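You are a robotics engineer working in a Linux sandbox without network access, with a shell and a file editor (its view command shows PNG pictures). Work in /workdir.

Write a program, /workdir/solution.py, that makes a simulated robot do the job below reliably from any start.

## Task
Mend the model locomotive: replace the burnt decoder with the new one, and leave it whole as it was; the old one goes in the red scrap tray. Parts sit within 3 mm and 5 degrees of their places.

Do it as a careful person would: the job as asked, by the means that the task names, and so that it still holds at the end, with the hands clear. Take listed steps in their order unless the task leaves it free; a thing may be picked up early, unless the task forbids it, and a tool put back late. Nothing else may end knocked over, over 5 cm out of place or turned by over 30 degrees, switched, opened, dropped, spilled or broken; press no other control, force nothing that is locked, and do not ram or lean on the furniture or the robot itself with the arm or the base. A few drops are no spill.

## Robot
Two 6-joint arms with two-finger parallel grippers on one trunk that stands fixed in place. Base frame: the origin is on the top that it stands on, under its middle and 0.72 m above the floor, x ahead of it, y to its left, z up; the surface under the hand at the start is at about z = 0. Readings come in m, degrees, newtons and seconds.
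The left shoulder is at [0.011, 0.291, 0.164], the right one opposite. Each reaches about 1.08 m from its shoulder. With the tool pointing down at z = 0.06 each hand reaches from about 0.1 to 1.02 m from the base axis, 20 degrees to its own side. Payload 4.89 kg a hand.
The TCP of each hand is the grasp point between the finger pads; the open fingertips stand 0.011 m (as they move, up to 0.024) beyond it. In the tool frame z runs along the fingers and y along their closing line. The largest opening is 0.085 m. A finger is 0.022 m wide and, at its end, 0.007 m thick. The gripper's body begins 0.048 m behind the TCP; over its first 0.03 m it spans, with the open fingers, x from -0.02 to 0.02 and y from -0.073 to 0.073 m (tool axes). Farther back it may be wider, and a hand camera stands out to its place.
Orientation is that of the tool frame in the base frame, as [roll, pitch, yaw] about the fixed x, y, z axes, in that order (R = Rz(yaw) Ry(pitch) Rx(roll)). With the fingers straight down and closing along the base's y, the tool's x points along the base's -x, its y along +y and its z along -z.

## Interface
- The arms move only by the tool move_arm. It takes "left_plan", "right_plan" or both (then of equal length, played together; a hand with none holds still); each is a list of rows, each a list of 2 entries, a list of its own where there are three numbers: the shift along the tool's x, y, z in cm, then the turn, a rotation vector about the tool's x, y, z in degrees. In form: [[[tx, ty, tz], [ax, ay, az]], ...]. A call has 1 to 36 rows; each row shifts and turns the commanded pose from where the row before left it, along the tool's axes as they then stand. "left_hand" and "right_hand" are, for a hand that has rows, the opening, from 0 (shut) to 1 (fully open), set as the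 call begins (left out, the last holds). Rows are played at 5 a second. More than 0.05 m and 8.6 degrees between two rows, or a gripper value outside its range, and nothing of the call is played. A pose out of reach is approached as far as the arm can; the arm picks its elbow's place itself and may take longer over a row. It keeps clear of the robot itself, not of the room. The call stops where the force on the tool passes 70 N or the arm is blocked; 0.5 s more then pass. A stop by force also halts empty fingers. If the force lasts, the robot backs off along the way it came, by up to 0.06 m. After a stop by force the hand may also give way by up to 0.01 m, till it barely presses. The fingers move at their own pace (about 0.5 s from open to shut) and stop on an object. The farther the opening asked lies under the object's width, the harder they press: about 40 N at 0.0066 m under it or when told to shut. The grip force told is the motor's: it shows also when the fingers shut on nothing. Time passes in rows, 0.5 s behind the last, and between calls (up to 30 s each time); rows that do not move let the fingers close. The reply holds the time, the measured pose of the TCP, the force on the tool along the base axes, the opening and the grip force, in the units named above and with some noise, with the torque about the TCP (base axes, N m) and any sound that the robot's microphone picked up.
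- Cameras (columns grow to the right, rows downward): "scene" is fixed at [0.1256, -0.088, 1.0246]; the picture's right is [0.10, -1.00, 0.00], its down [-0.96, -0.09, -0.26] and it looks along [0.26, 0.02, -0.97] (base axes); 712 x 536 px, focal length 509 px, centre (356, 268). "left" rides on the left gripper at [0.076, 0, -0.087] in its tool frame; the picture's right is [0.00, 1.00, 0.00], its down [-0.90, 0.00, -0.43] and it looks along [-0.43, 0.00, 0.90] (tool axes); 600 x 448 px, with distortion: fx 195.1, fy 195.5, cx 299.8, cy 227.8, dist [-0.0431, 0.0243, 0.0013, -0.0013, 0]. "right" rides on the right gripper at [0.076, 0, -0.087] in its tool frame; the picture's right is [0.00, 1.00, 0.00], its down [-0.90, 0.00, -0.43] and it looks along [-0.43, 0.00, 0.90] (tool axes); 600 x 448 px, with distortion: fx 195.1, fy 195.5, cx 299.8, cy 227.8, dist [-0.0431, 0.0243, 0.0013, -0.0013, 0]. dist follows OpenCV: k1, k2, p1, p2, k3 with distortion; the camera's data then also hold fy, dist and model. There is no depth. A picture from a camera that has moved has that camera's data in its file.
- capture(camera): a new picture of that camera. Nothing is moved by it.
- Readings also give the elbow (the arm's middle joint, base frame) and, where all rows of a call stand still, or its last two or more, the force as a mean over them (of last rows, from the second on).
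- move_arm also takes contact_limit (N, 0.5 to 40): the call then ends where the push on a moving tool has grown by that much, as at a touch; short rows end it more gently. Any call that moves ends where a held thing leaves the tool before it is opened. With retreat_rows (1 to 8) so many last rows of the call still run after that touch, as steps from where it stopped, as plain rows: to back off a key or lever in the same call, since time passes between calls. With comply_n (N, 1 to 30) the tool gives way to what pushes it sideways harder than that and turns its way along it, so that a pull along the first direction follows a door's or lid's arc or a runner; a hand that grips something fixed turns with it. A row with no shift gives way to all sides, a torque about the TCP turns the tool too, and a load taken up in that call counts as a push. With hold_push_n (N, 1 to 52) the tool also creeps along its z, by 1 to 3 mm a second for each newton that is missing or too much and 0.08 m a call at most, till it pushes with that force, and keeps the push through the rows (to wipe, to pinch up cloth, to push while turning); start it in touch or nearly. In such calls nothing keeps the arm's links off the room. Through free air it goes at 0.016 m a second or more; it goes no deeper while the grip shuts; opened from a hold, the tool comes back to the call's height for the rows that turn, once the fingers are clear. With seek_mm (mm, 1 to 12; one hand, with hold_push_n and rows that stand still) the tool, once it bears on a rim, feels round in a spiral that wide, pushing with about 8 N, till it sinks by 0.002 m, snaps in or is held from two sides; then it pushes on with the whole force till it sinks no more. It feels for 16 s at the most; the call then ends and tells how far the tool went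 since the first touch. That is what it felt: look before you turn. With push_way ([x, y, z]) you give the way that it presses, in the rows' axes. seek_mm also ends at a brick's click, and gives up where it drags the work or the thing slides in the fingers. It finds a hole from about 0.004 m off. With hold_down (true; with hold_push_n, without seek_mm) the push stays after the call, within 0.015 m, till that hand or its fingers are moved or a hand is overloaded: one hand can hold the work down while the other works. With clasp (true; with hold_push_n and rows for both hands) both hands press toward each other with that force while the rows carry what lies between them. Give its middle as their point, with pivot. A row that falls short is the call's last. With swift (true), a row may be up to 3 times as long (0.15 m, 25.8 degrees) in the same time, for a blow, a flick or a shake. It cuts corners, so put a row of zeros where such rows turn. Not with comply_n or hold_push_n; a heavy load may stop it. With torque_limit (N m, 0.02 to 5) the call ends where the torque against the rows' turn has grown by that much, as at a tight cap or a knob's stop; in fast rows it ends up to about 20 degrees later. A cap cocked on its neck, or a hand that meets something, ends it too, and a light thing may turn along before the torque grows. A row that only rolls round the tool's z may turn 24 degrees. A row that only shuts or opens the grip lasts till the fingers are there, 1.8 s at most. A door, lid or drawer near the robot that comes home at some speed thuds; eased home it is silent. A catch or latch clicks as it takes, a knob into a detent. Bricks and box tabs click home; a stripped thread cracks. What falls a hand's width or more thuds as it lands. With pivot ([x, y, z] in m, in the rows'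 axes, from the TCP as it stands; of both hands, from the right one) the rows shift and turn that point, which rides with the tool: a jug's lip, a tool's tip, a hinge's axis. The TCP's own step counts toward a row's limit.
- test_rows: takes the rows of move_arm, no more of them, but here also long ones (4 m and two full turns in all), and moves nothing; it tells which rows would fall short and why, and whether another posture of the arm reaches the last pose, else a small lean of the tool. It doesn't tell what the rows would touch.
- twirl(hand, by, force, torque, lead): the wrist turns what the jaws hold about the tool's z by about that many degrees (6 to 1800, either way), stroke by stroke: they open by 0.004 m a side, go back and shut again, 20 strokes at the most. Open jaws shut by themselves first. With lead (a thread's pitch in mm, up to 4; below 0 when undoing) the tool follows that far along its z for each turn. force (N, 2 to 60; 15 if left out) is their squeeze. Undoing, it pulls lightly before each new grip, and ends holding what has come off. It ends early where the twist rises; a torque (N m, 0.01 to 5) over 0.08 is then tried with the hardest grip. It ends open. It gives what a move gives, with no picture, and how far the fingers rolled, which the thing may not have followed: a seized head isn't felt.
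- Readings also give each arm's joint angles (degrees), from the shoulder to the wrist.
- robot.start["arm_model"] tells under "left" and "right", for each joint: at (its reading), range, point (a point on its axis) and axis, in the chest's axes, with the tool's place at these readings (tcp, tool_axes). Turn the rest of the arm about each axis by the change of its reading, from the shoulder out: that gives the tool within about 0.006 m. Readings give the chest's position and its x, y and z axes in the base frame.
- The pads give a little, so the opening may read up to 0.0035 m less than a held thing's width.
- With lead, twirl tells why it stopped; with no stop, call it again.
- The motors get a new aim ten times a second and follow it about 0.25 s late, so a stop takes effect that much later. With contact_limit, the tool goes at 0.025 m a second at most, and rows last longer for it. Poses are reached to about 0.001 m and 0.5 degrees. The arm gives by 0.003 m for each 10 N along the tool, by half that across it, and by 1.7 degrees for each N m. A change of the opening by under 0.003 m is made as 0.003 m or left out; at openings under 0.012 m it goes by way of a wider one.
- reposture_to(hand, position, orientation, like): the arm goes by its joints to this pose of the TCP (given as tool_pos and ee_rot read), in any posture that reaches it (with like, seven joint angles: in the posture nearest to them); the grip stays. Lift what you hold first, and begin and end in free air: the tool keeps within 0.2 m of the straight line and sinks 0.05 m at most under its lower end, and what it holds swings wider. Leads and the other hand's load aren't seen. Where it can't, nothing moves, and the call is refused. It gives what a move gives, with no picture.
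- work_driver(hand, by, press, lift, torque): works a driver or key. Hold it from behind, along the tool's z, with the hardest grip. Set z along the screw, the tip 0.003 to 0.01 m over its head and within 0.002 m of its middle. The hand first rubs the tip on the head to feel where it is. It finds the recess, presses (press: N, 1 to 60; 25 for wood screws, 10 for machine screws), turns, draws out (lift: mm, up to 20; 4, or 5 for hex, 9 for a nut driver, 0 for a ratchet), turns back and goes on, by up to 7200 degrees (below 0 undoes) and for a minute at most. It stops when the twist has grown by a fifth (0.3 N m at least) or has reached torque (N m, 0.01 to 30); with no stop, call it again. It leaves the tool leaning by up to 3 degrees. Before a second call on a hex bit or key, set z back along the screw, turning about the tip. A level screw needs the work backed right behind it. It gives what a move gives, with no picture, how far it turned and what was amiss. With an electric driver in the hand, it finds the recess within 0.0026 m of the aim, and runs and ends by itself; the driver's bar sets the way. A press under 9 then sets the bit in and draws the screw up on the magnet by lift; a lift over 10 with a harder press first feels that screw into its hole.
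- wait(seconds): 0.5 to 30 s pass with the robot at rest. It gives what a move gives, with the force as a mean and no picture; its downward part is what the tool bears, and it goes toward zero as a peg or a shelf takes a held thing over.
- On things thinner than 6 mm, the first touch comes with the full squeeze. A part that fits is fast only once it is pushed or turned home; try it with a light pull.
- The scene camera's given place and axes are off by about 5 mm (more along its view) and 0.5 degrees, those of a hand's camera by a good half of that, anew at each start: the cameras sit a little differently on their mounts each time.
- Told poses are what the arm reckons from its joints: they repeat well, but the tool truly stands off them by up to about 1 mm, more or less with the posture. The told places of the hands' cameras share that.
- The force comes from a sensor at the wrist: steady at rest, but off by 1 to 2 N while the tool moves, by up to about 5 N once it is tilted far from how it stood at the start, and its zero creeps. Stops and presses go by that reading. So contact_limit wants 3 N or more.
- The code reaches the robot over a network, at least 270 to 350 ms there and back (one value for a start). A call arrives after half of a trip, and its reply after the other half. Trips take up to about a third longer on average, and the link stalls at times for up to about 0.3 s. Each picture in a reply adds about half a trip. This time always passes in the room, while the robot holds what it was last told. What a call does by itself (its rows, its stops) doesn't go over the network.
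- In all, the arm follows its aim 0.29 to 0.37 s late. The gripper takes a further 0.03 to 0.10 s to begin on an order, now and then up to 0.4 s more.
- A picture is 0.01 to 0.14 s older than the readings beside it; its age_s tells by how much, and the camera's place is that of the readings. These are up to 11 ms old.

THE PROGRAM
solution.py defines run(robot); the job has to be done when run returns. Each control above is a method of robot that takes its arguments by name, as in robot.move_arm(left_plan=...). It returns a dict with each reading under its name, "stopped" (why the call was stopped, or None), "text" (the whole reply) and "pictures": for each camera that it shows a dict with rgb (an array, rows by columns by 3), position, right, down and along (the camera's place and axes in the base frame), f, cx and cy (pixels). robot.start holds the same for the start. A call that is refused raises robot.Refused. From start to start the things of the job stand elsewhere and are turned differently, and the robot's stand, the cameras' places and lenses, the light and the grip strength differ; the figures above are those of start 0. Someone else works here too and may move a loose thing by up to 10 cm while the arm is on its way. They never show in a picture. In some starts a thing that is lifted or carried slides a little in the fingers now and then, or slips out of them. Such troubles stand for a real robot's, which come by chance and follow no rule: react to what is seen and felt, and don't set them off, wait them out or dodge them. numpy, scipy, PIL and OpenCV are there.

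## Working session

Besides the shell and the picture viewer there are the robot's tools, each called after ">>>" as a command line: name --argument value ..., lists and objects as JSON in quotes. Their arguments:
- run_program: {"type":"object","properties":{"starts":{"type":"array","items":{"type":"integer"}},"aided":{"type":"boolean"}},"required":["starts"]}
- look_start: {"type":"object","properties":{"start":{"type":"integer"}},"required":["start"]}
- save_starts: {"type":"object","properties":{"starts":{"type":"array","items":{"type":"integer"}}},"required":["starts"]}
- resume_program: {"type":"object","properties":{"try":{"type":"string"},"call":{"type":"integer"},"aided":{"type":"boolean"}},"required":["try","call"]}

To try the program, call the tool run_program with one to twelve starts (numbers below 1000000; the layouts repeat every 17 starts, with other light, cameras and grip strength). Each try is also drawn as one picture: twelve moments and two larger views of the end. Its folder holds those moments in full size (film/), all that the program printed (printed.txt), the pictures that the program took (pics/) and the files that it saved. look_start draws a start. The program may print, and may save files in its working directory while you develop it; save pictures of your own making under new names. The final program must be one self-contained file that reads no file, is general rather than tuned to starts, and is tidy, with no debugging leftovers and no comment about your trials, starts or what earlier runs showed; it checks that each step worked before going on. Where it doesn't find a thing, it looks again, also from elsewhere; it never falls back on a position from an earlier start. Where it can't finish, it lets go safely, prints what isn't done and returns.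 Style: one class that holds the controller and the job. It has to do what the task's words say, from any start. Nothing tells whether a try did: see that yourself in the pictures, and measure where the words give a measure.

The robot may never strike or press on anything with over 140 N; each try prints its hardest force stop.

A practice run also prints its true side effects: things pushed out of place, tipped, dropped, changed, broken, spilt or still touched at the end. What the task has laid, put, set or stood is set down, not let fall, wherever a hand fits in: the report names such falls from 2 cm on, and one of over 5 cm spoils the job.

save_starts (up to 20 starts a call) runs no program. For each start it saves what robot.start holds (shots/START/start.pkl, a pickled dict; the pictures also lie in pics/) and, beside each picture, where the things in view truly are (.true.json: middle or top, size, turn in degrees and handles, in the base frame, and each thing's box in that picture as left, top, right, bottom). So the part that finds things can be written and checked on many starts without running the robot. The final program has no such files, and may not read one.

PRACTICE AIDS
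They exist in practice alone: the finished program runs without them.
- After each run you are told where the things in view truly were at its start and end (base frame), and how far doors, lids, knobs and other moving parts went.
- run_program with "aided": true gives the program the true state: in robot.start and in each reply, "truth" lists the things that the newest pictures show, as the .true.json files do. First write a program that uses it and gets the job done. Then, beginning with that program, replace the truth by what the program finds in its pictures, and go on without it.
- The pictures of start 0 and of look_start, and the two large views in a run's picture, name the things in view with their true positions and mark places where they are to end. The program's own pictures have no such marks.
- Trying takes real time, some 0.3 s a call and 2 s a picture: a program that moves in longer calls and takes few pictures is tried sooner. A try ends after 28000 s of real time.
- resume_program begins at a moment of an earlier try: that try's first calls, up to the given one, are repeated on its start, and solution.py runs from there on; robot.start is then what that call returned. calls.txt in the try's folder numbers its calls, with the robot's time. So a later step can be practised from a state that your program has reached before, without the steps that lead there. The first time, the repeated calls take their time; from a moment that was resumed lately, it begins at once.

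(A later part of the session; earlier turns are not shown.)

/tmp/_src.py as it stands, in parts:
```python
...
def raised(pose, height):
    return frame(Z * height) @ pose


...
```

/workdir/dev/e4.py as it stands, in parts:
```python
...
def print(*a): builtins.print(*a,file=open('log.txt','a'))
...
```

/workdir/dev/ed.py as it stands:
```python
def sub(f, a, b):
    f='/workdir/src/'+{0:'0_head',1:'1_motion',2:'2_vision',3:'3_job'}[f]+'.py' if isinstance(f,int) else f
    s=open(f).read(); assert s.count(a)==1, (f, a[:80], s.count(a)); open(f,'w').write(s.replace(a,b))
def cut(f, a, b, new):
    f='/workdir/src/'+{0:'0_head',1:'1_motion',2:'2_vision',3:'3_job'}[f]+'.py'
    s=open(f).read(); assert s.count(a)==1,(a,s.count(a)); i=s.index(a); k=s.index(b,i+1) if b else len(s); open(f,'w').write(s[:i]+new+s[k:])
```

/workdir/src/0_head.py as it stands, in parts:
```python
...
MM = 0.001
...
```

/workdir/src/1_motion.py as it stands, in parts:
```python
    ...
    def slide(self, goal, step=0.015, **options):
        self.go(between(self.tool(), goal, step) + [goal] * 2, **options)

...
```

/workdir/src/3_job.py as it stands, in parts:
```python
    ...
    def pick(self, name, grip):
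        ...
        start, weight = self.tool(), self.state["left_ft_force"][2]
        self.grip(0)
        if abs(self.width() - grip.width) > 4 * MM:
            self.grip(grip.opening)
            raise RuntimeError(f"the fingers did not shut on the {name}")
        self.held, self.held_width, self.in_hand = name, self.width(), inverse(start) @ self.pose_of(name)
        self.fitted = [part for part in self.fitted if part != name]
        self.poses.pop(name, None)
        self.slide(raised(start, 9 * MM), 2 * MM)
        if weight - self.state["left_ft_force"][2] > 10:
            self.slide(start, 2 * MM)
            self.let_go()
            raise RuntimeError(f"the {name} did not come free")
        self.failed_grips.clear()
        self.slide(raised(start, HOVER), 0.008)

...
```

```bash
cd /workdir && cat solution.py | head -80; cat dev/build.py; cat dev/logger.py; ls runs | tail -30; ls dev
```

```text
import numpy as np
def run(robot):
    def mv(rows, **k):
        r = robot.move_arm(left_plan=rows, **k)
        print(r['time_s'], r['left_tool_pos'], r['left_ee_rot'], r['left_ft_force'], r['left_moment'], r['left_gripper_width'], [l for l in r['text'].split('\n') if 'heard' in l or 'stopped' in l], [(t['name'][:6], t['centre'], t['tilt']) for t in r.get('truth', {}).get('things', []) if 'hood' in t['name'] or 'chassis' in t['name']] if isinstance(r.get('truth'), dict) else '')
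    Z0 = [[0, 0, 0], [0, 0, 0]]
    mv([Z0] * 2)
    for k in range(14):
        mv([[[0, 0, -0.1], [0, 0, 0]], Z0, Z0])
import sys
R=lambda f:open('/workdir/'+f).read()
s=R('src/0_head.py')+'\n\nclass Mender:\n    """Holds the robot\'s controls, what is known of the things, and the steps of the job."""\n\n'+R('src/1_motion.py')+R('src/2_vision.py')+R('src/3_job.py')
if '-d' in sys.argv: s+=R('dev/logger.py')
for a in sys.argv[1:]:
    if a.endswith('.py'): s+='\n'+R(a)
compile(s,'solution.py','exec'); open('/workdir/solution.py','w').write(s); print(len(s.split('\n')),'lines')


# ---- development logger (not part of the final program)
np.set_printoptions(suppress=True)
import pickle, builtins, time, traceback, functools
def _log(*a): builtins.print(*a, file=open('log.txt', 'a'))
def _d(x):
    if isinstance(x, np.ndarray) and x.shape == (4, 4): return f"{(x[:3,3]/MM).round(1).tolist()}h{heading(x):.1f}t{tilt(x):.1f}"
    if isinstance(x, np.ndarray): return str(x.round(3).tolist()) if x.size < 8 else 'arr'
    if isinstance(x, (float, np.floating)): return f"{x:.4g}"
    if isinstance(x, SimpleNamespace): return f"grip({_d(x.pose)} {turn_of(inverse(frame(axes=pointing_down(0)))@x.pose).round()} o{x.opening:.3f} c{x.cost:.2f})" if hasattr(x, 'cost') else f"v{getattr(x,'n','?')}"
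    if isinstance(x, (list, tuple)): return '[' + ','.join(map(_d, x)) + ']' if len(x) < 6 else f'list{len(x)}'
    return str(x)
class _Rec:
    def __init__(s, r): s.r = r; s.start = r.start; s.Refused = r.Refused; s.log = []; s.truth = {}; s.state = r.start; s.job = None; s.calls = 0; s.take(r.start)
    def take(s, rep):
        t = rep.get('truth')
        for x in ((t['things'] if isinstance(t, dict) else t) if t else ()):
            o = s.truth.get(x['name'])
            if o and 'centre' in x and np.linalg.norm(np.subtract(o['centre'], x['centre'])) > 0.0025 and not (s.job and s.job.held): _log('      TRUTH moved', x['name'], o['centre'], o['yaw'], '->', x['centre'], x['yaw'], x['tilt'])
            s.truth[x['name']] = x
    def __getattr__(s, n):
        def f(**kw):
            s.calls += 1; rep = getattr(s.r, n)(**kw); s.take(rep)
            if 'left_tool_pos' in rep:
                s.state = rep
                extra = [l[:260] for l in rep['text'].split('\n') if not l.startswith(('left', 'right', 'chest', 'time_s', 'truth', 'head', 'stops so far'))]
                if extra or 'hold_push_n' in kw: _log(f'      #{s.calls}', rep['time_s'], {k: v for k, v in kw.items() if 'plan' not in k}, extra, rep['left_tool_pos'], rep['left_ft_force'], rep['left_gripper_width'])
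            if n == 'capture':
                j = s.job; p = dict(rep['pictures'][kw['camera']]); p['rgb'] = cv2.imencode('.png', p['rgb'])[1]
                s.log.append(dict(pic=p, call=s.calls, read={k: v for k, v in s.state.items() if k not in ('pictures', 'arm_model', 'text', 'truth')}, truth=dict(s.truth),
                                  job=dict(poses=dict(j.poses), fitted=list(j.fitted), held=j.held, in_hand=j.in_hand, held_width=j.held_width, mount=j.mount, fixtures=dict(j.fixtures), idle_arm=j.idle_arm, camera=j.camera, chest=j.chest, arms=j.arms)))
            return rep
        return f
_depth = [0]
_TRUE = {'chassis': 'locomotive chassis', 'hood': 'engine hood', 'old decoder': 'burnt decoder', 'new decoder': 'new decoder', 'tray': 'red scrap tray', 'leaflet': 'locomotive leaflet'}
def _wrap(name, enter):
    f = getattr(Mender, name)
    @functools.wraps(f)
    def g(self, *a, **k):
        pad = ' ' * _depth[0]; t0 = time.process_time(); args = ' '.join(map(_d, a))
        if enter: _log(f"{pad}{self.state['time_s']} #{self.robot.calls} > {name} {args}")
        _depth[0] += 1
        try: r = f(self, *a, **k)
        except Exception as e:
            if not getattr(e, 'told', 0): _log(f"{pad}!! {name} {args}: {type(e).__name__} {e}"); e.told = 1
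            raise
        finally: _depth[0] -= 1
        x = ''; n = a[0] if a and isinstance(a[0], str) else self.held if name == 'check_load' else None
        if name in ('recognise', 'confirm') and n in self.poses: x = _d(self.poses[n])
        if name == 'check_load': x = f"{(self.in_hand[:3,3]/MM).round(2)} {turn_of(self.in_hand@frame(axes=pointing_down(0))).round(1)} world {_d(self.tool()@self.in_hand)}"
        if name == 'pick': x = f"{(self.in_hand[:3,3]/MM).round(2)}"
        if name == 'calibrate': x = str(np.r_[self.mount[:3, 3] / MM, turn_of(self.mount)].round(2)) + _d(self.poses['chassis'])
        if name == 'find_wall_and_leaflet': x = _d(self.fixtures['wall'][0]) + _d(self.poses.get('leaflet')); n = 'leaflet'
        if name == 'look_at': x = _d(self.tool())
        if name == 'settle': x = f"{((self.tool()[:3,3]-a[0][:3,3])/MM).round(2)} {turn_of(self.tool()@inverse(a[0])).round(2)} #{self.robot.calls}"; args = ''
        if name == 'check_seated': x = str(self.robot.truth.get(_TRUE['chassis'])['centre']) if self.robot.truth else ''
        if name == 'park_idle_arm': x = _d(self.joints('right'))
        t = self.robot.truth.get(_TRUE.get(n))
        if x and t: x += f" TRUE {t['centre']} {t['yaw']} {t['tilt']}"
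        if x or not enter: _log(f"{pad}{name} {args} = {_d(r)} {x} ({time.process_time()-t0:.1f}s)")
        return r
    setattr(Mender, name, g)
for _n in 'prepare take_hood_off scrap_old_decoder fit_new_decoder put_hood_on withdraw survey search examine calibrate pick set_down press_home check_seated let_go back_off'.split(): _wrap(_n, True)
for _n in 'settle recognise confirm check_load read_label best_grip feel_down find_wall_and_leaflet look_at park_idle_arm'.split(): _wrap(_n, False)
_snap = Mender.snapshot
def _snapshot(self):
    v = _snap(self); v.n = len(self.robot.log) - 1; return v
Mender.snapshot = _snapshot
def run(robot):
    r = _Rec(robot); r.job = j = Mender(r)
    try: j.run()
    except Exception: _log(traceback.format_exc()); raise
    finally:
        _log('END', r.state['time_s'], 'calls', r.calls, 'pics', len(r.log), 'cpu', round(time.process_time())); pickle.dump(r.log, open('log.pkl', 'wb'))
018_start20
018_start21
018_start22
018_start23
018_start24
019_start25
019_start26
019_start27
019_start28
019_start29
019_start30
019_start31
019_start32
019_start33
020_start23
020_start24
021_start23
021_start26
022_start22
023_start22
024_start34
024_start35
024_start36
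024_start37
024_start38
024_start39
024_start40
024_start41
024_start42
025_start37
_resume.py
ba.py
ba2.py
base.py
build.py
data.py
drop.py
e1.py
e2.py
e3.py
e4.py
e5.py
ed.py
flip.py
labels.py
lg.sh
lg2.sh
logger.py
mkresume.py
mont.py
motion.py
mounts.pkl
off.py
plantest.py
pv.py
replay.py
sum.sh
sum2.sh
verbose.py
vis.py
```

```bash
cd /workdir && cat runs/025_start37/printed.txt | cut -c1-260; echo; sed -n 20,45p runs/024_start37/calls.txt | cut -c1-220; echo; grep -n "pop\|snap" runs/024_start3[4-9]/log.txt runs/024_start4*/log.txt | cut -c1-260
```

```text
53.3 [0.3406, -0.0206, 0.0813] [179.7, -0.3, 126.7] [-1.1, 0.6, 3.2] [0.05, -0.09, 0.01] 0.04 [] 
54.9 [0.3406, -0.0206, 0.0813] [179.7, -0.3, 126.7] [-0.6, -0.6, 0.1] [0.09, -0.09, 0.02] 0.04 [] 
56.4 [0.3406, -0.0206, 0.0813] [179.7, -0.3, 126.7] [-0.8, -0.2, -3.1] [0.0, -0.14, 0.04] 0.04 [] 
58.0 [0.3406, -0.0206, 0.0813] [179.8, -0.3, 126.7] [-0.3, -0.3, -6.0] [0.01, -0.06, 0.02] 0.04 [] 
59.5 [0.3406, -0.0206, 0.0813] [179.8, -0.3, 126.7] [-0.3, -0.5, -9.7] [-0.02, -0.11, 0.03] 0.04 [] 
61.0 [0.3406, -0.0206, 0.0814] [179.8, -0.3, 126.7] [-0.1, -0.5, -12.8] [-0.03, -0.1, 0.04] 0.04 [] 
62.6 [0.3405, -0.0205, 0.0818] [179.8, -0.2, 126.7] [-1.1, 0.2, -14.6] [-0.05, -0.17, 0.03] 0.04 [] 
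64.1 [0.3403, -0.0206, 0.0829] [179.8, 0.2, 126.7] [-0.7, 0.4, -16.9] [-0.32, -0.24, 0.03] 0.04 [] 
65.7 [0.3404, -0.0207, 0.0834] [179.8, 0.1, 126.6] [0.4, 0.1, -18.1] [-0.52, -0.3, 0.0] 0.04 [] 
67.2 [0.3405, -0.0209, 0.0849] [179.8, 0.3, 126.6] [0.2, -0.2, -18.5] [-0.5, -0.36, -0.01] 0.04 [] 
68.7 [0.3406, -0.021, 0.0861] [179.8, 0.3, 126.6] [0.4, 0.2, -17.2] [-0.36, -0.2, -0.01] 0.04 [] 
70.3 [0.3407, -0.0211, 0.0864] [179.9, 0.2, 126.6] [0.6, -1.2, -15.1] [-0.12, -0.09, 0.0] 0.04 [] 
71.8 [0.3405, -0.0209, 0.0879] [179.9, 0.4, 126.6] [-1.1, 0.0, -15.8] [-0.09, 0.0, -0.03] 0.04 [] 
73.4 [0.3405, -0.021, 0.0886] [179.9, 0.3, 126.6] [-0.9, 0.4, -16.6] [-0.19, -0.08, -0.03] 0.04 [] 
74.9 [0.3406, -0.0212, 0.0896] [179.9, 0.4, 126.6] [-0.6, 0.5, -18.4] [-0.51, -0.37, -0.01] 0.04 [] 

20 43.2 s capture
21 46.4 s move_arm
22 48.0 s move_arm
23 49.5 s move_arm
24 49.9 s capture
25 52.0 s move_arm
26 54.3 s move_arm
27 56.0 s move_arm
28 59.2 s move_arm
29 61.6 s move_arm
30 63.5 s move_arm
31 63.8 s capture
32 65.6 s move_arm
33 65.9 s capture
34 70.2 s move_arm
35 70.5 s capture
36 74.9 s move_arm
37 75.3 s capture
38 77.3 s test_rows
39 79.1 s move_arm
40 85.7 s move_arm
41 86.0 s capture
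42 89.2 s move_arm
43 90.7 s move_arm
44 92.2 s move_arm
45 92.6 s capture

runs/024_start34/log.txt:31:      #26 54.6 {'left_hand': 0.0} ['heard: pop'] [0.2938, -0.0454, 0.081] [-0.3, -0.1, 2.1] 0.04
runs/024_start34/log.txt:51:      #49 96.9 {} ['heard: pop'] [0.307, -0.0639, 0.0936] [-0.1, 1.1, -0.5] 0.018
runs/024_start34/log.txt:113:      #115 235.7 {'hold_push_n': 26} ['heard: snap'] [0.3073, -0.0645, 0.0827] [-4.5, 5.7, 25.6] 0.018
runs/024_start34/log.txt:144:      #149 308.4 {'hold_push_n': 26, 'seek_mm': 3} ['the left tool went since the first touch: [0.0005, 0.0001, -0.0015]', 'heard: snap', 'stopped in row 8 (left hand): it sank and bears again, or is held from two sides; the comman
runs/024_start35/log.txt:30:      #23 51.2 {'left_hand': 0.0} ['heard: pop'] [0.2182, -0.112, 0.0807] [1.0, -1.0, 0.5] 0.04
runs/024_start35/log.txt:49:      #46 94.2 {} ['heard: pop'] [0.2165, -0.1344, 0.0938] [-0.1, -0.4, 0.1] 0.0181
runs/024_start35/log.txt:125:      #126 268.9 {'hold_push_n': 26} ['heard: snap'] [0.2159, -0.1349, 0.082] [-4.4, 3.7, 24.4] 0.0181
runs/024_start35/log.txt:156:      #160 341.7 {'hold_push_n': 26, 'seek_mm': 3} ['the left tool went since the first touch: [0.0003, 0.0003, -0.0012]', 'heard: snap', 'stopped in row 8 (left hand): it sank and bears again, or is held from two sides; the comman
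runs/024_start36/log.txt:30:      #26 55.3 {} ['heard: pop'] [0.2249, -0.0804, 0.0892] [0.1, 0.1, -1.2] 0.0401
runs/024_start36/log.txt:49:      #47 94.3 {'left_hand': 0.0} ['heard: pop'] [0.2262, -0.1029, 0.0852] [0.5, 0.6, -0.1] 0.018
runs/024_start36/log.txt:110:      #114 240.1 {'hold_push_n': 26} ['heard: snap'] [0.2268, -0.1034, 0.0818] [-4.2, 7.5, 26.8] 0.018
runs/024_start36/log.txt:141:      #148 311.3 {'hold_push_n': 26} ['heard: snap'] [0.2268, -0.0812, 0.0803] [-1.8, 5.5, 24.4] 0.0401
runs/024_start37/log.txt:45:      #47 97.0 {} ['heard: pop'] [0.3391, -0.0218, 0.1014] [-0.2, 0.1, -0.9] 0.04
runs/024_start37/log.txt:64:      #68 134.1 {'left_hand': 0.0} ['heard: pop'] [0.3538, -0.0413, 0.0846] [2.1, 1.5, -0.1] 0.018
runs/024_start37/log.txt:125:      #135 262.7 {'hold_push_n': 26} ['heard: snap'] [0.3531, -0.0405, 0.0822] [-6.0, 4.8, 25.5] 0.018
runs/024_start37/log.txt:156:      #169 331.4 {'hold_push_n': 26} ['heard: snap'] [0.3398, -0.0223, 0.0806] [-3.8, 1.5, 25.9] 0.04
runs/024_start38/log.txt:30:      #27 55.6 {} ['heard: pop'] [0.3961, -0.0409, 0.0891] [0.0, 0.8, -0.1] 0.04
runs/024_start38/log.txt:49:      #48 93.6 {'left_hand': 0.0} ['heard: pop'] [0.3878, -0.0634, 0.085] [0.3, 0.2, 1.3] 0.0179
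runs/024_start38/log.txt:90:      #90 184.5 {'hold_push_n': 26} ['heard: snap'] [0.3881, -0.0611, 0.0875] [-2.4, 5.9, 25.3] 0.0179
runs/024_start38/log.txt:121:      #125 260.0 {'hold_push_n': 26} ['heard: snap'] [0.3955, -0.0414, 0.0807] [-1.9, 5.1, 26.0] 0.04
runs/024_start39/log.txt:30:      #26 55.7 {'left_hand': 0.0} ['heard: pop'] [0.1653, 0.0139, 0.0807] [0.0, -0.9, 2.6] 0.04
runs/024_start39/log.txt:31:      #27 58.2 {} ['heard: snap'] [0.1651, 0.0135, 0.084] [-0.2, -0.1, -18.4] 0.04
runs/024_start39/log.txt:47:      #47 98.7 {'left_hand': 0.0} ['heard: pop'] [0.166, 0.0144, 0.0939] [-1.1, -0.3, 0.8] 0.04
runs/024_start39/log.txt:66:      #69 139.7 {'left_hand': 0.0} ['heard: pop'] [0.1622, -0.0088, 0.0848] [-2.0, -0.2, 0.4] 0.018
runs/024_start39/log.txt:160:      #176 384.1 {'hold_push_n': 26} ['heard: snap'] [0.1619, -0.0081, 0.0817] [-3.7, 5.7, 25.6] 0.018
runs/024_start39/log.txt:191:      #208 450.6 {'hold_push_n': 26} ['heard: snap'] [0.1652, 0.0148, 0.081] [-3.6, 5.3, 25.8] 0.04
runs/024_start40/log.txt:30:      #25 58.3 {} ['heard: pop'] [0.1968, -0.06, 0.0901] [1.7, 0.4, -0.6] 0.04
runs/024_start40/log.txt:49:      #47 99.5 {} ['heard: pop'] [0.2048, -0.0809, 0.0941] [0.8, 0.0, 0.7] 0.0179
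runs/024_start40/log.txt:90:      #89 182.0 {'hold_push_n': 26, 'seek_mm': 3} ['the left tool went since the first touch: [-0.0004, 0.0005, -0.0051]', 'heard: snap', 'stopped in row 8 (left hand): it sank and bears again, or is held from two sides; the command
runs/024_start40/log.txt:121:      #123 253.5 {'hold_push_n': 26} ['heard: snap'] [0.1966, -0.0602, 0.08] [-2.2, 6.6, 26.7] 0.04
runs/024_start41/log.txt:30:      #25 52.1 {} ['heard: pop'] [0.227, 0.0035, 0.09] [0.7, 0.4, -0.3] 0.04
runs/024_start41/log.txt:49:      #46 91.0 {'left_hand': 0.0} ['heard: pop'] [0.2159, -0.0151, 0.0857] [-1.4, 1.3, 0.6] 0.0181
runs/024_start41/log.txt:90:      #89 179.8 {'hold_push_n': 26, 'seek_mm': 3} ['the left tool went since the first touch: [-0.0002, -0.0009, -0.0011]', 'heard: snap', 'stopped in row 8 (left hand): it sank and bears again, or is held from two sides; the comman
runs/024_start41/log.txt:121:      #124 255.8 {'hold_push_n': 26} ['heard: snap'] [0.2273, 0.0043, 0.0806] [-0.6, 4.4, 24.9] 0.04
runs/024_start42/log.txt:30:      #26 52.6 {'left_hand': 0.0} ['heard: pop'] [0.2954, -0.0346, 0.0802] [-0.7, -0.3, 0.1] 0.0399
runs/024_start42/log.txt:49:      #48 91.8 {'left_hand': 0.0} ['heard: pop'] [0.3047, -0.056, 0.0858] [-0.2, 0.3, -0.1] 0.0178
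runs/024_start42/log.txt:90:      #91 181.4 {'hold_push_n': 26, 'seek_mm': 3} ['the left tool went since the first touch: [0.0001, -0.0007, -0.0011]', 'heard: snap', 'stopped in row 8 (left hand): it sank and bears again, or is held from two sides; the command
runs/024_start42/log.txt:121:      #125 248.3 {'hold_push_n': 26} ['heard: snap'] [0.295, -0.0349, 0.0807] [-4.2, 5.1, 25.7] 0.0399
```

```bash
cd /workdir && cat > solution.py <<'EOF'
import numpy as np
def run(robot):
    def mv(rows, **k):
        r = robot.move_arm(left_plan=rows, **k)
        t = r.get('truth'); t = t['things'] if isinstance(t, dict) else (t or [])
        print(r['time_s'], r['left_tool_pos'], r['left_ee_rot'], r['left_ft_force'], r['left_moment'], r['left_gripper_width'], [l for l in r['text'].split('\n') if 'heard' in l or 'stopped' in l])
    Z0 = [[0, 0, 0], [0, 0, 0]]
    mv([Z0] * 2)
    mv([[[0, 0, -0.2], [0, 0, 0]], [[0, 0, -0.1], [0, 0, 0]], Z0, Z0])
    print('pitch')
    for a in (1, 1, -2, -1, -1, 2):
        mv([[[0, 0, 0], [0, a, 0]], Z0, Z0])
    print('roll')
    for a in (1, 1, -2, -1, -1, 2):
        mv([[[0, 0, 0], [a, 0, 0]], Z0, Z0])
    print('side')
    for a in (0.1, 0.1, -0.2, -0.1, -0.1, 0.2):
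        mv([[[0, a, 0], [0, 0, 0]], Z0, Z0])
    print('lift')
    mv([[[0, 0, -0.2], [0, 0, 0]]] * 3 + [Z0, Z0])
EOF
```

```text
(no output)
```

>>> resume_program --try "024_start37" --call 25 --aided true

```text
start 37: the program ran to its end; ended at 85 s after 21 calls; force stops 0; side effects: loco hood is still touched; picture: runs/026_start37/film.png
truly, at the start (base frame, m): locomotive chassis middle [0.326, -0.002, 0.056], turned -53.0 degrees; new decoder middle [0.32, -0.261, 0.011], turned 80.0 degrees; engine hood middle [0.341, -0.021, 0.077], turned -53.0 degrees; loco scrap top [0.491, -0.247, 0.004], turned -99.0 degrees; locomotive leaflet middle [0.576, 0.059, 0.133], turned -96.0 degrees; red scrap tray middle [0.491, -0.247, 0.013], turned -99.0 degrees
truly, at the end (base frame, m): locomotive chassis middle [0.326, -0.002, 0.058], turned -53.0 degrees; new decoder middle [0.32, -0.261, 0.011], turned 80.0 degrees; engine hood middle [0.34, -0.021, 0.079], turned -53.0 degrees; loco scrap top [0.491, -0.247, 0.004], turned -99.0 degrees; decoder holder middle [0.307, -0.201, 0.006], turned -109.0 degrees; locomotive leaflet middle [0.576, 0.059, 0.133], turned -96.0 degrees; red scrap tray middle [0.491, -0.247, 0.013], turned -99.0 degrees
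53.3 [0.3406, -0.0206, 0.0813] [179.7, -0.3, 126.7] [-1.0, 1.0, 3.4] [0.01, -0.08, 0.01] 0.04 []
55.1 [0.3406, -0.0206, 0.0813] [179.7, -0.3, 126.7] [0.0, -0.7, -6.0] [0.02, -0.1, 0.02] 0.04 []
pitch
56.6 [0.3407, -0.0207, 0.0813] [179.8, -0.5, 126.7] [-1.2, 0.8, -6.8] [-0.37, -0.5, 0.01] 0.04 []
58.1 [0.3408, -0.0208, 0.0814] [179.9, -1.0, 126.8] [-1.3, 0.7, -6.9] [-0.45, -0.48, 0.05] 0.04 []
59.7 [0.3407, -0.0208, 0.0814] [179.9, -0.9, 126.8] [-0.8, -0.7, -6.7] [0.21, -0.1, -0.01] 0.04 []
61.2 [0.3406, -0.0206, 0.0814] [179.9, -0.4, 126.8] [0.7, -1.9, -5.7] [0.48, 0.36, 0.0] 0.04 []
62.8 [0.3405, -0.0204, 0.0815] [179.9, 0.6, 126.8] [1.1, -1.1, -6.2] [0.41, 0.39, 0.01] 0.04 []
64.3 [0.3405, -0.0204, 0.0815] [179.9, 0.5, 126.8] [-0.1, 0.6, -8.1] [-0.41, -0.22, 0.03] 0.04 []
roll
65.8 [0.3405, -0.0204, 0.0815] [180.0, 0.4, 126.8] [-1.9, 0.4, -7.3] [-0.09, -0.64, 0.24] 0.04 []
67.4 [0.3412, -0.0199, 0.082] [-179.4, 0.4, 126.8] [0.6, 1.7, -6.1] [0.29, -0.8, 0.01] 0.04 []
68.9 [0.3403, -0.0205, 0.0814] [180.0, 0.3, 126.8] [-2.6, -1.1, -8.0] [-0.21, -0.18, -0.01] 0.04 []
70.5 [0.3401, -0.0207, 0.0815] [179.8, 0.2, 126.8] [-0.9, 1.6, -7.2] [-0.68, 0.14, -0.02] 0.04 []
72.0 [0.3399, -0.0209, 0.0817] [179.4, 0.1, 126.8] [-3.3, -0.3, -6.3] [-0.61, 0.53, 0.02] 0.04 []
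73.5 [0.3404, -0.0206, 0.0814] [179.8, 0.0, 126.8] [-2.9, -1.1, -7.3] [-0.02, -0.13, 0.03] 0.04 []
side
75.1 [0.3404, -0.0206, 0.0814] [179.8, 0.0, 126.9] [-4.7, -1.8, -6.4] [-0.01, -0.2, 0.04] 0.04 []
76.6 [0.3407, -0.0205, 0.0814] [179.8, 0.0, 127.0] [-6.6, -2.8, -6.5] [-0.03, -0.17, 0.07] 0.04 []
78.2 [0.3407, -0.0205, 0.0814] [179.8, 0.0, 127.0] [-0.8, -0.7, -7.0] [0.01, -0.1, 0.08] 0.04 []
79.7 [0.3407, -0.0206, 0.0814] [179.8, 0.0, 127.0] [2.2, 1.0, -7.0] [-0.01, -0.09, 0.08] 0.04 []
81.2 [0.3405, -0.0207, 0.0814] [179.8, 0.0, 126.9] [4.4, 1.9, -7.3] [-0.03, -0.1, 0.03] 0.04 []
82.8 [0.3405, -0.0207, 0.0814] [179.8, 0.0, 126.9] [-0.3, 0.2, -6.7] [-0.04, -0.12, 0.04] 0.04 []
lift
84.7 [0.3404, -0.0207, 0.0843] [179.9, 0.9, 126.9] [-0.4, 0.4, -18.5] [-0.47, -0.36, 0.03] 0.04 []
```

```bash
cd /workdir && cat > solution.py <<'EOF'
import numpy as np
def run(robot):
    def mv(rows, **k):
        r = robot.move_arm(left_plan=rows, **k)
        print(r['time_s'], r['left_tool_pos'], r['left_ee_rot'], r['left_ft_force'], r['left_moment'], r['left_gripper_width'], r['left_finger_force'], [l for l in r['text'].split('\n') if 'heard' in l or 'stopped' in l])
    Z0 = [[0, 0, 0], [0, 0, 0]]
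    mv([Z0] * 2)
    for k in range(12):
        mv([[[0, 0, -0.07], [0, 0, 0]], Z0, Z0])
EOF
grep -n -B6 -A3 "pop" runs/024_start36/log.txt | head -14 | cut -c1-200; grep -n -B8 -A3 "did not come" runs/024_start37/log.txt runs/024_start39/log.txt runs/019_start33/log.txt | cut -c1-250
```

```text
24-  look_at [0.227, -0.056, 0.07] 0.18 chassis [] = v6 [215.1, -59.3, 160.4]h15.2t169.8 (0.1s)
25-  recognise chassis [v6] = True [227.0, -56.5, 0.0]h-91.1t0.0 TRUE [0.227, -0.057, 0.056] -91.0 0 (0.1s)
26- best_grip hood = grip([-0.0, 0.0, 9.7]h180.0t180.0 [0. 0. 0.] o0.052 c0.00)  (0.4s)
27- 36.6 #17 > pick hood grip([-0.0, 0.0, 9.7]h180.0t180.0 [0. 0. 0.] o0.052 c0.00)
28-  confirm chassis v7 = None [226.9, -56.4, 0.0]h-91.2t0.0 TRUE [0.227, -0.057, 0.056] -91.0 0 (0.1s)
29-  settle  = None [ 0.03  0.59 -0.17] [0.3  0.19 0.16] #23 (0.0s)
30:      #26 55.3 {} ['heard: pop'] [0.2249, -0.0804, 0.0892] [0.1, 0.1, -1.2] 0.0401
31- pick hood grip([-0.0, 0.0, 9.7]h180.0t180.0 [0. 0. 0.] o0.052 c0.00) = None [-0.64  0.02  9.5 ] TRUE [0.227, -0.08, 0.111] -91.0 0 (0.2s)
32- 57.5 #27 > set_down list79
33-  check_load v9 = True [-0.3  -0.29 10.43] [-0.3 -0.4 -0.1] world [226.8, -80.2, 105.1]h-90.6t0.4 TRUE [0.227, -0.08, 0.111] -91.0 0 (0.0s)
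--
43-  look_at [0.227, -0.056, 0.07] 0.18 chassis [] = v12 [224.0, -68.7, 162.3]h79.6t169.7 (0.1s)
44-  recognise chassis [v12] = True [226.9, -56.4, 0.0]h-91.2t0.0 TRUE [0.227, -0.057, 0.056] -91.0 0 (0.1s)
45- best_grip old decoder = grip([-0.0, 0.0, 18.1]h180.0t180.0 [0. 0. 0.] o0.030 c0.25)  (0.4s)
runs/024_start37/log.txt-23- 32.6 #14 > examine chassis 1
runs/024_start37/log.txt-24-  look_at [0.326, -0.002, 0.07] 0.18 chassis [] = v6 [317.7, -10.3, 161.6]h45.1t170.0 (0.1s)
runs/024_start37/log.txt-25-  recognise chassis [v6] = True [327.4, -1.4, 0.0]h-53.7t0.0 TRUE [0.326, -0.002, 0.056] -53.0 0 (0.1s)
runs/024_start37/log.txt-26- best_grip hood = grip([-0.0, 0.0, 9.7]h180.0t180.0 [0. 0. 0.] o0.052 c0.00)  (0.4s)
runs/024_start37/log.txt-27- 35.7 #17 > pick hood grip([-0.0, 0.0, 9.7]h180.0t180.0 [0. 0. 0.] o0.052 c0.00)
runs/024_start37/log.txt-28-  confirm chassis v7 = None [326.1, -1.9, 0.0]h-53.3t0.0 TRUE [0.326, -0.002, 0.056] -53.0 0 (0.1s)
runs/024_start37/log.txt-29-  settle  = None [-0.2   0.47  0.63] [ 0.34 -0.12 -0.1 ] #23 (0.0s)
runs/024_start37/log.txt-30-  56.0 #27 > let_go 
runs/024_start37/log.txt:31: !! pick hood grip([-0.0, 0.0, 9.7]h180.0t180.0 [0. 0. 0.] o0.052 c0.00): RuntimeError the hood did not come free
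runs/024_start37/log.txt-32-61.6 #29 > back_off 
runs/024_start37/log.txt-33-63.5 #31 > take_hood_off 
runs/024_start37/log.txt-34- 63.5 #31 > examine hood 3
--
runs/024_start39/log.txt-25-  recognise chassis [v6] = True [169.2, 38.5, 0.0]h-97.3t0.0 TRUE [0.169, 0.039, 0.056] -98.0 0 (0.1s)
runs/024_start39/log.txt-26- best_grip hood = grip([-0.0, 0.0, 9.7]h180.0t180.0 [0. 0. 0.] o0.052 c0.00)  (0.4s)
runs/024_start39/log.txt-27- 40.7 #18 > pick hood grip([-0.0, 0.0, 9.7]h180.0t180.0 [0. 0. 0.] o0.052 c0.00)
runs/024_start39/log.txt-28-  confirm chassis v7 = None [168.9, 38.1, 0.0]h-97.6t0.0 TRUE [0.169, 0.039, 0.056] -98.0 0 (0.1s)
runs/024_start39/log.txt-29-  settle  = None [-0.43 -0.21 -0.07] [ 0.17 -0.22  0.13] #24 (0.0s)
runs/024_start39/log.txt-30-      #26 55.7 {'left_hand': 0.0} ['heard: pop'] [0.1653, 0.0139, 0.0807] [0.0, -0.9, 2.6] 0.04
runs/024_start39/log.txt-31-      #27 58.2 {} ['heard: snap'] [0.1651, 0.0135, 0.084] [-0.2, -0.1, -18.4] 0.04
runs/024_start39/log.txt-32-  59.9 #28 > let_go 
runs/024_start39/log.txt:33: !! pick hood grip([-0.0, 0.0, 9.7]h180.0t180.0 [0. 0. 0.] o0.052 c0.00): RuntimeError the hood did not come free
runs/024_start39/log.txt-34-65.0 #30 > back_off 
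runs/024_start39/log.txt-35-67.0 #32 > take_hood_off 
runs/024_start39/log.txt-36- 67.0 #32 > examine hood 3
--
runs/019_start33/log.txt-25-  recognise chassis [v6] = True [224.3, 25.8, 0.0]h-137.2t0.0 TRUE [0.225, 0.028, 0.056] -137.0 0 (0.2s)
runs/019_start33/log.txt-26- best_grip hood = grip([-0.0, 0.0, 9.7]h180.0t180.0 [0. 0. 0.] o0.052 c0.00)  (0.3s)
runs/019_start33/log.txt-27- 42.5 #18 > pick hood grip([-0.0, 0.0, 9.7]h180.0t180.0 [0. 0. 0.] o0.052 c0.00)
runs/019_start33/log.txt-28-  confirm chassis v7 = None [224.6, 27.0, 0.0]h-137.2t0.0 TRUE [0.225, 0.028, 0.056] -137.0 0 (0.2s)
runs/019_start33/log.txt-29-  settle  = None [ 0.2  -0.39 -0.47] [ 0.08  0.21 -0.23] #24 (0.0s)
runs/019_start33/log.txt-30-      #26 57.7 {'left_hand': 0.0} ['heard: pop'] [0.2068, 0.0105, 0.0803] [0.2, -0.4, 0.2] 0.04
runs/019_start33/log.txt-31-      #27 60.3 {} ['heard: snap'] [0.2074, 0.0097, 0.0866] [-0.3, -0.6, -18.6] 0.04
runs/019_start33/log.txt-32-  62.6 #28 > let_go 
runs/019_start33/log.txt:33: !! pick hood grip([-0.0, 0.0, 9.7]h180.0t180.0 [0. 0. 0.] o0.052 c0.00): RuntimeError the hood did not come free
runs/019_start33/log.txt-34-67.8 #30 > back_off 
runs/019_start33/log.txt-35-69.9 #32 > take_hood_off 
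runs/019_start33/log.txt-36- 69.9 #32 > examine hood 3
```

>>> resume_program --try "024_start36" --call 25 --aided true

```text
start 36: the program ran to its end; ended at 73 s after 13 calls; force stops 0; side effects: loco hood is still touched; picture: runs/027_start36/film.png
truly, at the start (base frame, m): locomotive chassis middle [0.227, -0.057, 0.056], turned -91.0 degrees; new decoder middle [0.149, -0.314, 0.015], turned -51.0 degrees; engine hood middle [0.226, -0.081, 0.077], turned -91.0 degrees; loco scrap top [0.279, -0.248, 0.004], turned 4.0 degrees; locomotive leaflet middle [0.468, -0.124, 0.133], turned -88.0 degrees; red scrap tray middle [0.279, -0.248, 0.013], turned 4.0 degrees
truly, at the end (base frame, m): locomotive chassis middle [0.227, -0.057, 0.056], turned -91.0 degrees; new decoder middle [0.149, -0.314, 0.015], turned -51.0 degrees; engine hood middle [0.226, -0.081, 0.085], turned -91.0 degrees; loco scrap top [0.279, -0.248, 0.004], turned 4.0 degrees; red scrap tray middle [0.279, -0.248, 0.013], turned 4.0 degrees; locomotive leaflet middle [0.468, -0.124, 0.133], turned -88.0 degrees; decoder holder middle [0.149, -0.314, 0.006], turned -51.0 degrees
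54.3 [0.2271, -0.08, 0.081] [-179.9, -0.3, 88.8] [2.6, 3.3, 0.4] [-0.17, -0.01, 0.0] 0.0401 38.8 []
55.9 [0.2271, -0.08, 0.081] [180.0, -0.3, 88.8] [2.4, 3.1, 0.5] [-0.13, -0.03, -0.01] 0.0401 39.0 []
57.4 [0.2271, -0.08, 0.081] [180.0, -0.3, 88.8] [3.0, 2.5, -2.2] [-0.16, -0.03, -0.01] 0.0401 39.5 []
59.0 [0.2265, -0.0807, 0.0829] [180.0, -0.3, 88.8] [2.3, 2.2, -0.5] [-0.08, 0.01, 0.01] 0.0401 39.0 ['heard: pop']
60.6 [0.2265, -0.0807, 0.0829] [180.0, -0.3, 88.8] [2.4, 2.1, -0.6] [-0.05, -0.01, -0.01] 0.0401 38.7 []
62.2 [0.2265, -0.0805, 0.0839] [-179.9, -0.3, 88.8] [0.9, 1.0, -0.9] [-0.05, 0.03, 0.0] 0.0401 38.3 []
63.7 [0.2264, -0.0805, 0.0847] [-179.9, -0.3, 88.8] [0.1, 0.3, -0.7] [-0.05, 0.02, 0.01] 0.0401 38.8 []
65.3 [0.2267, -0.0807, 0.0855] [-179.9, -0.3, 88.8] [-0.1, 0.7, -1.0] [-0.1, -0.01, 0.02] 0.0401 38.6 []
66.9 [0.2269, -0.0806, 0.0866] [-179.9, -0.3, 88.8] [0.0, 0.6, -0.8] [-0.08, 0.0, 0.01] 0.0401 38.1 []
68.5 [0.2269, -0.0806, 0.0865] [-179.9, -0.3, 88.8] [0.1, 0.3, -0.9] [-0.04, 0.03, 0.01] 0.0401 38.5 []
70.0 [0.2266, -0.0806, 0.0875] [-179.9, -0.3, 88.8] [0.2, 0.4, -0.7] [-0.07, 0.02, 0.01] 0.0401 38.9 []
71.6 [0.2264, -0.0805, 0.0882] [-179.9, -0.3, 88.8] [0.1, 0.2, -0.9] [-0.04, 0.02, 0.01] 0.0401 38.8 []
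73.2 [0.2265, -0.0806, 0.089] [-179.9, -0.3, 88.8] [0.3, 0.5, -0.6] [-0.08, 0.06, -0.01] 0.0401 38.7 []
```

```bash
cd /workdir && cat > solution.py <<'EOF'
import numpy as np
def run(robot):
    print(robot.start['text'][-600:] if 0 else [l for l in robot.start['text'].split('\n') if 'heard' in l])
    def mv(rows, **k):
        r = robot.move_arm(left_plan=rows, **k)
        print(r['time_s'], r['left_tool_pos'], r['left_ee_rot'], r['left_ft_force'], r['left_moment'], r['left_gripper_width'], r['left_finger_force'], [l for l in r['text'].split('\n') if 'heard' in l or 'stopped' in l])
        return r
    Z0 = [[0, 0, 0], [0, 0, 0]]
    r = mv([Z0] * 2)
    if r['left_gripper_width'] > 0.03:
        mv([Z0] * 4, left_hand=0.56)
        mv([Z0] * 4, left_hand=0)
    for k in range(10):
        mv([[[0, 0, -0.06], [0, 0, 0]], Z0, Z0])
EOF
```

```text
(no output)
```

>>> resume_program --try "024_start37" --call 25 --aided true

```text
start 37: the program ran to its end; ended at 74 s after 13 calls; force stops 0; side effects: loco hood is still touched; picture: runs/028_start37/film.png
truly, at the start (base frame, m): locomotive chassis middle [0.326, -0.002, 0.056], turned -53.0 degrees; new decoder middle [0.32, -0.261, 0.011], turned 80.0 degrees; engine hood middle [0.341, -0.021, 0.077], turned -53.0 degrees; loco scrap top [0.491, -0.247, 0.004], turned -99.0 degrees; locomotive leaflet middle [0.576, 0.059, 0.133], turned -96.0 degrees; red scrap tray middle [0.491, -0.247, 0.013], turned -99.0 degrees
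truly, at the end (base frame, m): locomotive chassis middle [0.326, -0.002, 0.056], turned -53.0 degrees; new decoder middle [0.32, -0.261, 0.011], turned 80.0 degrees; engine hood middle [0.34, -0.021, 0.083], turned -53.0 degrees; loco scrap top [0.491, -0.247, 0.004], turned -99.0 degrees; decoder holder middle [0.307, -0.201, 0.006], turned -109.0 degrees; locomotive leaflet middle [0.576, 0.059, 0.133], turned -96.0 degrees; red scrap tray middle [0.491, -0.247, 0.013], turned -99.0 degrees
[]
53.3 [0.3406, -0.0206, 0.0813] [179.7, -0.3, 126.7] [-1.0, 1.0, 3.4] [0.01, -0.08, 0.01] 0.04 34.7 []
55.3 [0.3405, -0.0207, 0.0802] [179.7, -0.3, 126.7] [-0.7, 0.0, 0.2] [0.0, -0.09, 0.0] 0.0481 0.0 []
57.2 [0.3405, -0.0207, 0.0803] [179.7, -0.3, 126.7] [-0.5, 0.3, 0.2] [-0.05, -0.07, 0.01] 0.04 34.7 []
59.6 [0.3405, -0.0208, 0.0803] [179.7, -0.3, 126.7] [0.1, -0.7, -3.2] [0.0, -0.07, 0.03] 0.04 34.0 []
61.2 [0.3405, -0.0208, 0.0803] [179.7, -0.3, 126.7] [-0.4, -0.3, -3.5] [0.0, -0.08, 0.04] 0.04 34.4 []
62.7 [0.3405, -0.0208, 0.0803] [179.7, -0.3, 126.7] [-0.2, -0.5, -6.7] [-0.01, -0.08, 0.04] 0.04 34.8 []
64.2 [0.3406, -0.0208, 0.0803] [179.7, -0.3, 126.7] [-0.3, -0.7, -7.0] [0.02, -0.07, 0.03] 0.04 34.4 []
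65.8 [0.3406, -0.0208, 0.0803] [179.7, -0.3, 126.7] [0.1, -0.4, -9.9] [-0.03, -0.06, 0.06] 0.04 34.9 []
67.3 [0.3404, -0.0206, 0.0807] [179.8, -0.2, 126.7] [-0.6, 0.5, -12.4] [-0.09, -0.08, 0.04] 0.04 34.8 []
68.9 [0.3404, -0.0204, 0.0811] [179.8, -0.1, 126.7] [-1.0, 0.7, -12.9] [-0.16, -0.15, 0.03] 0.04 34.6 []
71.3 [0.3405, -0.0205, 0.085] [179.7, -0.3, 126.7] [-0.5, 0.4, -0.9] [-0.06, -0.06, -0.01] 0.04 34.2 ['heard: pop']
72.8 [0.3406, -0.0208, 0.086] [179.7, -0.3, 126.7] [-0.6, 0.4, -0.7] [-0.06, -0.07, 0.0] 0.04 34.3 []
74.3 [0.3404, -0.0208, 0.0869] [179.7, -0.3, 126.7] [-0.6, 0.4, -0.9] [-0.05, -0.07, 0.0] 0.04 34.6 []
```

>>> resume_program --try "024_start34" --call 48 --aided true

```text
start 34: the program ran to its end; ended at 112 s after 11 calls; force stops 0; side effects: loco burnt is still touched; picture: runs/029_start34/film.png
truly, at the start (base frame, m): locomotive chassis middle [0.28, -0.026, 0.056], turned -54.0 degrees; new decoder middle [0.282, -0.28, 0.011], turned 72.0 degrees; engine hood middle [0.294, -0.045, 0.077], turned -54.0 degrees; loco scrap top [0.44, -0.233, 0.004], turned -101.0 degrees; locomotive leaflet middle [0.625, 0.025, 0.133], turned -88.0 degrees; red scrap tray middle [0.44, -0.233, 0.013], turned -101.0 degrees; decoder holder middle [0.312, -0.23, 0.006], turned -94.0 degrees
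truly, at the end (base frame, m): locomotive chassis middle [0.279, -0.026, 0.056], turned -54.0 degrees; new decoder middle [0.282, -0.28, 0.011], turned 72.0 degrees; engine hood middle [0.36, 0.101, 0.025], turned -60.0 degrees; loco scrap top [0.44, -0.233, 0.004], turned -101.0 degrees; decoder holder middle [0.312, -0.23, 0.006], turned -94.0 degrees; red scrap tray middle [0.44, -0.233, 0.013], turned -101.0 degrees; locomotive leaflet middle [0.625, 0.025, 0.133], turned -88.0 degrees
[]
95.9 [0.3068, -0.0636, 0.0853] [-179.8, 0.1, 125.5] [-0.7, 0.3, 0.5] [-0.07, -0.07, 0.1] 0.018 37.0 []
97.5 [0.3068, -0.0636, 0.0853] [-179.8, 0.1, 125.5] [-0.7, 0.4, 0.3] [-0.07, -0.09, 0.11] 0.018 36.7 []
99.1 [0.3068, -0.0636, 0.0853] [-179.8, 0.1, 125.5] [-0.5, 0.1, -3.0] [-0.06, -0.11, 0.12] 0.018 37.2 []
100.7 [0.3068, -0.0636, 0.0853] [-179.8, 0.1, 125.5] [-0.6, 0.2, -2.9] [-0.05, -0.09, 0.12] 0.018 37.0 []
102.4 [0.3069, -0.0637, 0.0875] [-179.8, 0.1, 125.3] [0.2, 0.5, 0.4] [-0.07, 0.02, -0.01] 0.018 36.8 ['heard: pop']
104.0 [0.3069, -0.0637, 0.0875] [-179.8, 0.1, 125.3] [-0.2, 0.6, 0.5] [-0.08, -0.03, 0.0] 0.018 37.0 []
105.6 [0.3071, -0.064, 0.0887] [-179.8, 0.1, 125.3] [-0.4, 0.3, 0.3] [-0.05, -0.06, 0.0] 0.018 37.0 []
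107.2 [0.3074, -0.0639, 0.0894] [-179.8, 0.1, 125.3] [-0.8, 0.5, 0.4] [-0.08, -0.11, -0.01] 0.018 36.1 []
108.8 [0.3074, -0.0639, 0.0893] [-179.8, 0.1, 125.3] [-0.6, 0.2, 0.0] [-0.04, -0.09, 0.0] 0.018 37.4 []
110.4 [0.3071, -0.0636, 0.0904] [-179.8, 0.1, 125.3] [-0.6, 0.5, -0.2] [-0.08, -0.08, -0.01] 0.018 36.7 []
112.0 [0.3071, -0.0635, 0.0916] [-179.8, 0.1, 125.3] [-0.6, 0.4, -0.2] [-0.05, -0.08, 0.0] 0.018 36.9 []
```

>>> resume_program --try "024_start40" --call 46 --aided true

```text
start 40: the program ran to its end; ended at 115 s after 11 calls; force stops 0; side effects: loco burnt is still touched; picture: runs/030_start40/film.png
truly, at the start (base frame, m): locomotive chassis middle [0.188, -0.037, 0.056], turned -69.0 degrees; new decoder middle [0.259, -0.283, 0.015], turned -69.0 degrees; engine hood middle [0.197, -0.059, 0.077], turned -69.0 degrees; loco scrap top [0.384, -0.2, 0.004], turned -74.0 degrees; locomotive leaflet middle [0.561, -0.082, 0.133], turned -89.0 degrees; red scrap tray middle [0.384, -0.2, 0.013], turned -74.0 degrees
truly, at the end (base frame, m): locomotive chassis middle [0.188, -0.037, 0.056], turned -69.0 degrees; new decoder middle [0.259, -0.283, 0.015], turned -69.0 degrees; engine hood middle [0.279, 0.1, 0.025], turned -60.0 degrees; loco scrap top [0.384, -0.2, 0.004], turned -74.0 degrees; decoder holder middle [0.259, -0.283, 0.006], turned -69.0 degrees; red scrap tray middle [0.384, -0.2, 0.013], turned -74.0 degrees; locomotive leaflet middle [0.561, -0.082, 0.133], turned -89.0 degrees
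[]
98.5 [0.205, -0.0813, 0.0852] [179.9, -0.4, 111.5] [1.1, 0.2, 0.8] [-0.03, 0.08, 0.0] 0.0179 30.4 []
100.1 [0.205, -0.0813, 0.0852] [179.9, -0.4, 111.5] [1.5, -0.1, 0.6] [0.02, 0.15, 0.0] 0.0179 30.6 []
101.7 [0.205, -0.0813, 0.0852] [179.9, -0.4, 111.5] [0.9, -0.2, -2.5] [-0.03, 0.08, 0.0] 0.0179 30.5 []
103.4 [0.2049, -0.0813, 0.0872] [179.9, -0.4, 111.5] [0.7, 0.0, 0.3] [-0.02, 0.11, -0.02] 0.0179 31.1 ['heard: pop']
105.0 [0.2048, -0.0812, 0.0869] [179.9, -0.4, 111.5] [0.5, 0.0, 0.3] [-0.02, 0.08, -0.02] 0.0179 30.1 []
106.7 [0.2049, -0.0811, 0.0879] [179.9, -0.4, 111.5] [0.9, 0.5, 0.0] [-0.08, 0.13, -0.02] 0.0179 30.8 []
108.3 [0.2049, -0.0811, 0.0879] [179.9, -0.4, 111.5] [0.6, 0.3, 0.1] [-0.05, 0.09, -0.03] 0.0179 31.2 []
109.9 [0.2049, -0.0812, 0.089] [179.9, -0.4, 111.5] [0.2, 0.0, 0.4] [0.0, 0.04, -0.01] 0.0179 31.1 []
111.5 [0.205, -0.0812, 0.09] [179.9, -0.4, 111.5] [0.3, 0.6, 0.2] [-0.09, 0.05, 0.0] 0.0179 30.7 []
113.2 [0.205, -0.0812, 0.09] [179.9, -0.4, 111.5] [0.2, 0.4, 0.3] [-0.05, 0.03, 0.0] 0.0179 31.1 []
114.8 [0.2049, -0.0812, 0.0909] [179.9, -0.4, 111.5] [0.2, 0.0, 0.3] [0.01, 0.03, 0.01] 0.0179 30.5 []
```

```bash
cd /workdir && python3 - <<'EOF'
exec(open('/workdir/dev/ed.py').read())
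sub(3, "self.slide(raised(start, 9 * MM), 2 * MM)", "self.slide(raised(start, 7.5 * MM), 2 * MM)")
EOF
grep -n "7.5 \* MM" src/3_job.py; python3 dev/build.py -d; cat dev/sum2.sh; cat dev/drop.py
```

```text
174:        self.slide(raised(start, 7.5 * MM), 2 * MM)
1404 lines
#!/bin/bash
# troubles, moves and presses of logged runs, one line each
for r in "$@"; do echo -n "== $r presses: "; grep -h 'hold_push' $r/log.txt | sed -e "s/.*hold_push_n': \([0-9]*\)\(, 'seek\)\?.*/\1\2/" -e "s/, 'seek/s/" | tr '\n' ' '; grep -h 'check_seated .* = ' $r/log.txt | sed -e 's/.*TRUE \[.*\] \([-0-9.]*\) .*(.*/\1/' | tr '\n' ' '; echo
grep -h '!!\|TRUTH moved\|Traceback\|thud\|DROP\|force on the tool passed\|blocked' $r/log.txt | sed -e 's/^ */   /' -e 's/RuntimeError//' -e 's/grip(.*):/:/' | cut -c1-${W:-140}; done
# dev patch: lets parts fall during carries, to exercise the recovery
_travel = Mender.travel
def _dropping(self, goal):
    if not hasattr(self, 'rng'):
        self.rng = np.random.default_rng(int(abs(self.robot.start['pictures']['left']['rgb'].sum())) % 100000); self.dropped = set()
    key = (self.held, 'new decoder' in self.fitted)
    if self.held and key not in self.dropped:
        self.dropped.add(key)
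        poses = self.route(goal)
        k = int(self.rng.uniform(0.05, 0.9) * len(poses))
        self.go(poses[:k + 1])
        _log('      DROP', self.held, _d(self.tool() @ self.in_hand))
        still = [[[0, 0, 0], [0, 0, 0]]] * 3
        self.robot.move_arm(left_plan=still, left_hand=float((self.width() + 0.008) / WIDE_OPEN))
        self.state = self.robot.move_arm(left_plan=still, left_hand=0.0)
        self.go([self.tool()])
    _travel(self, goal)
Mender.travel = _dropping
```

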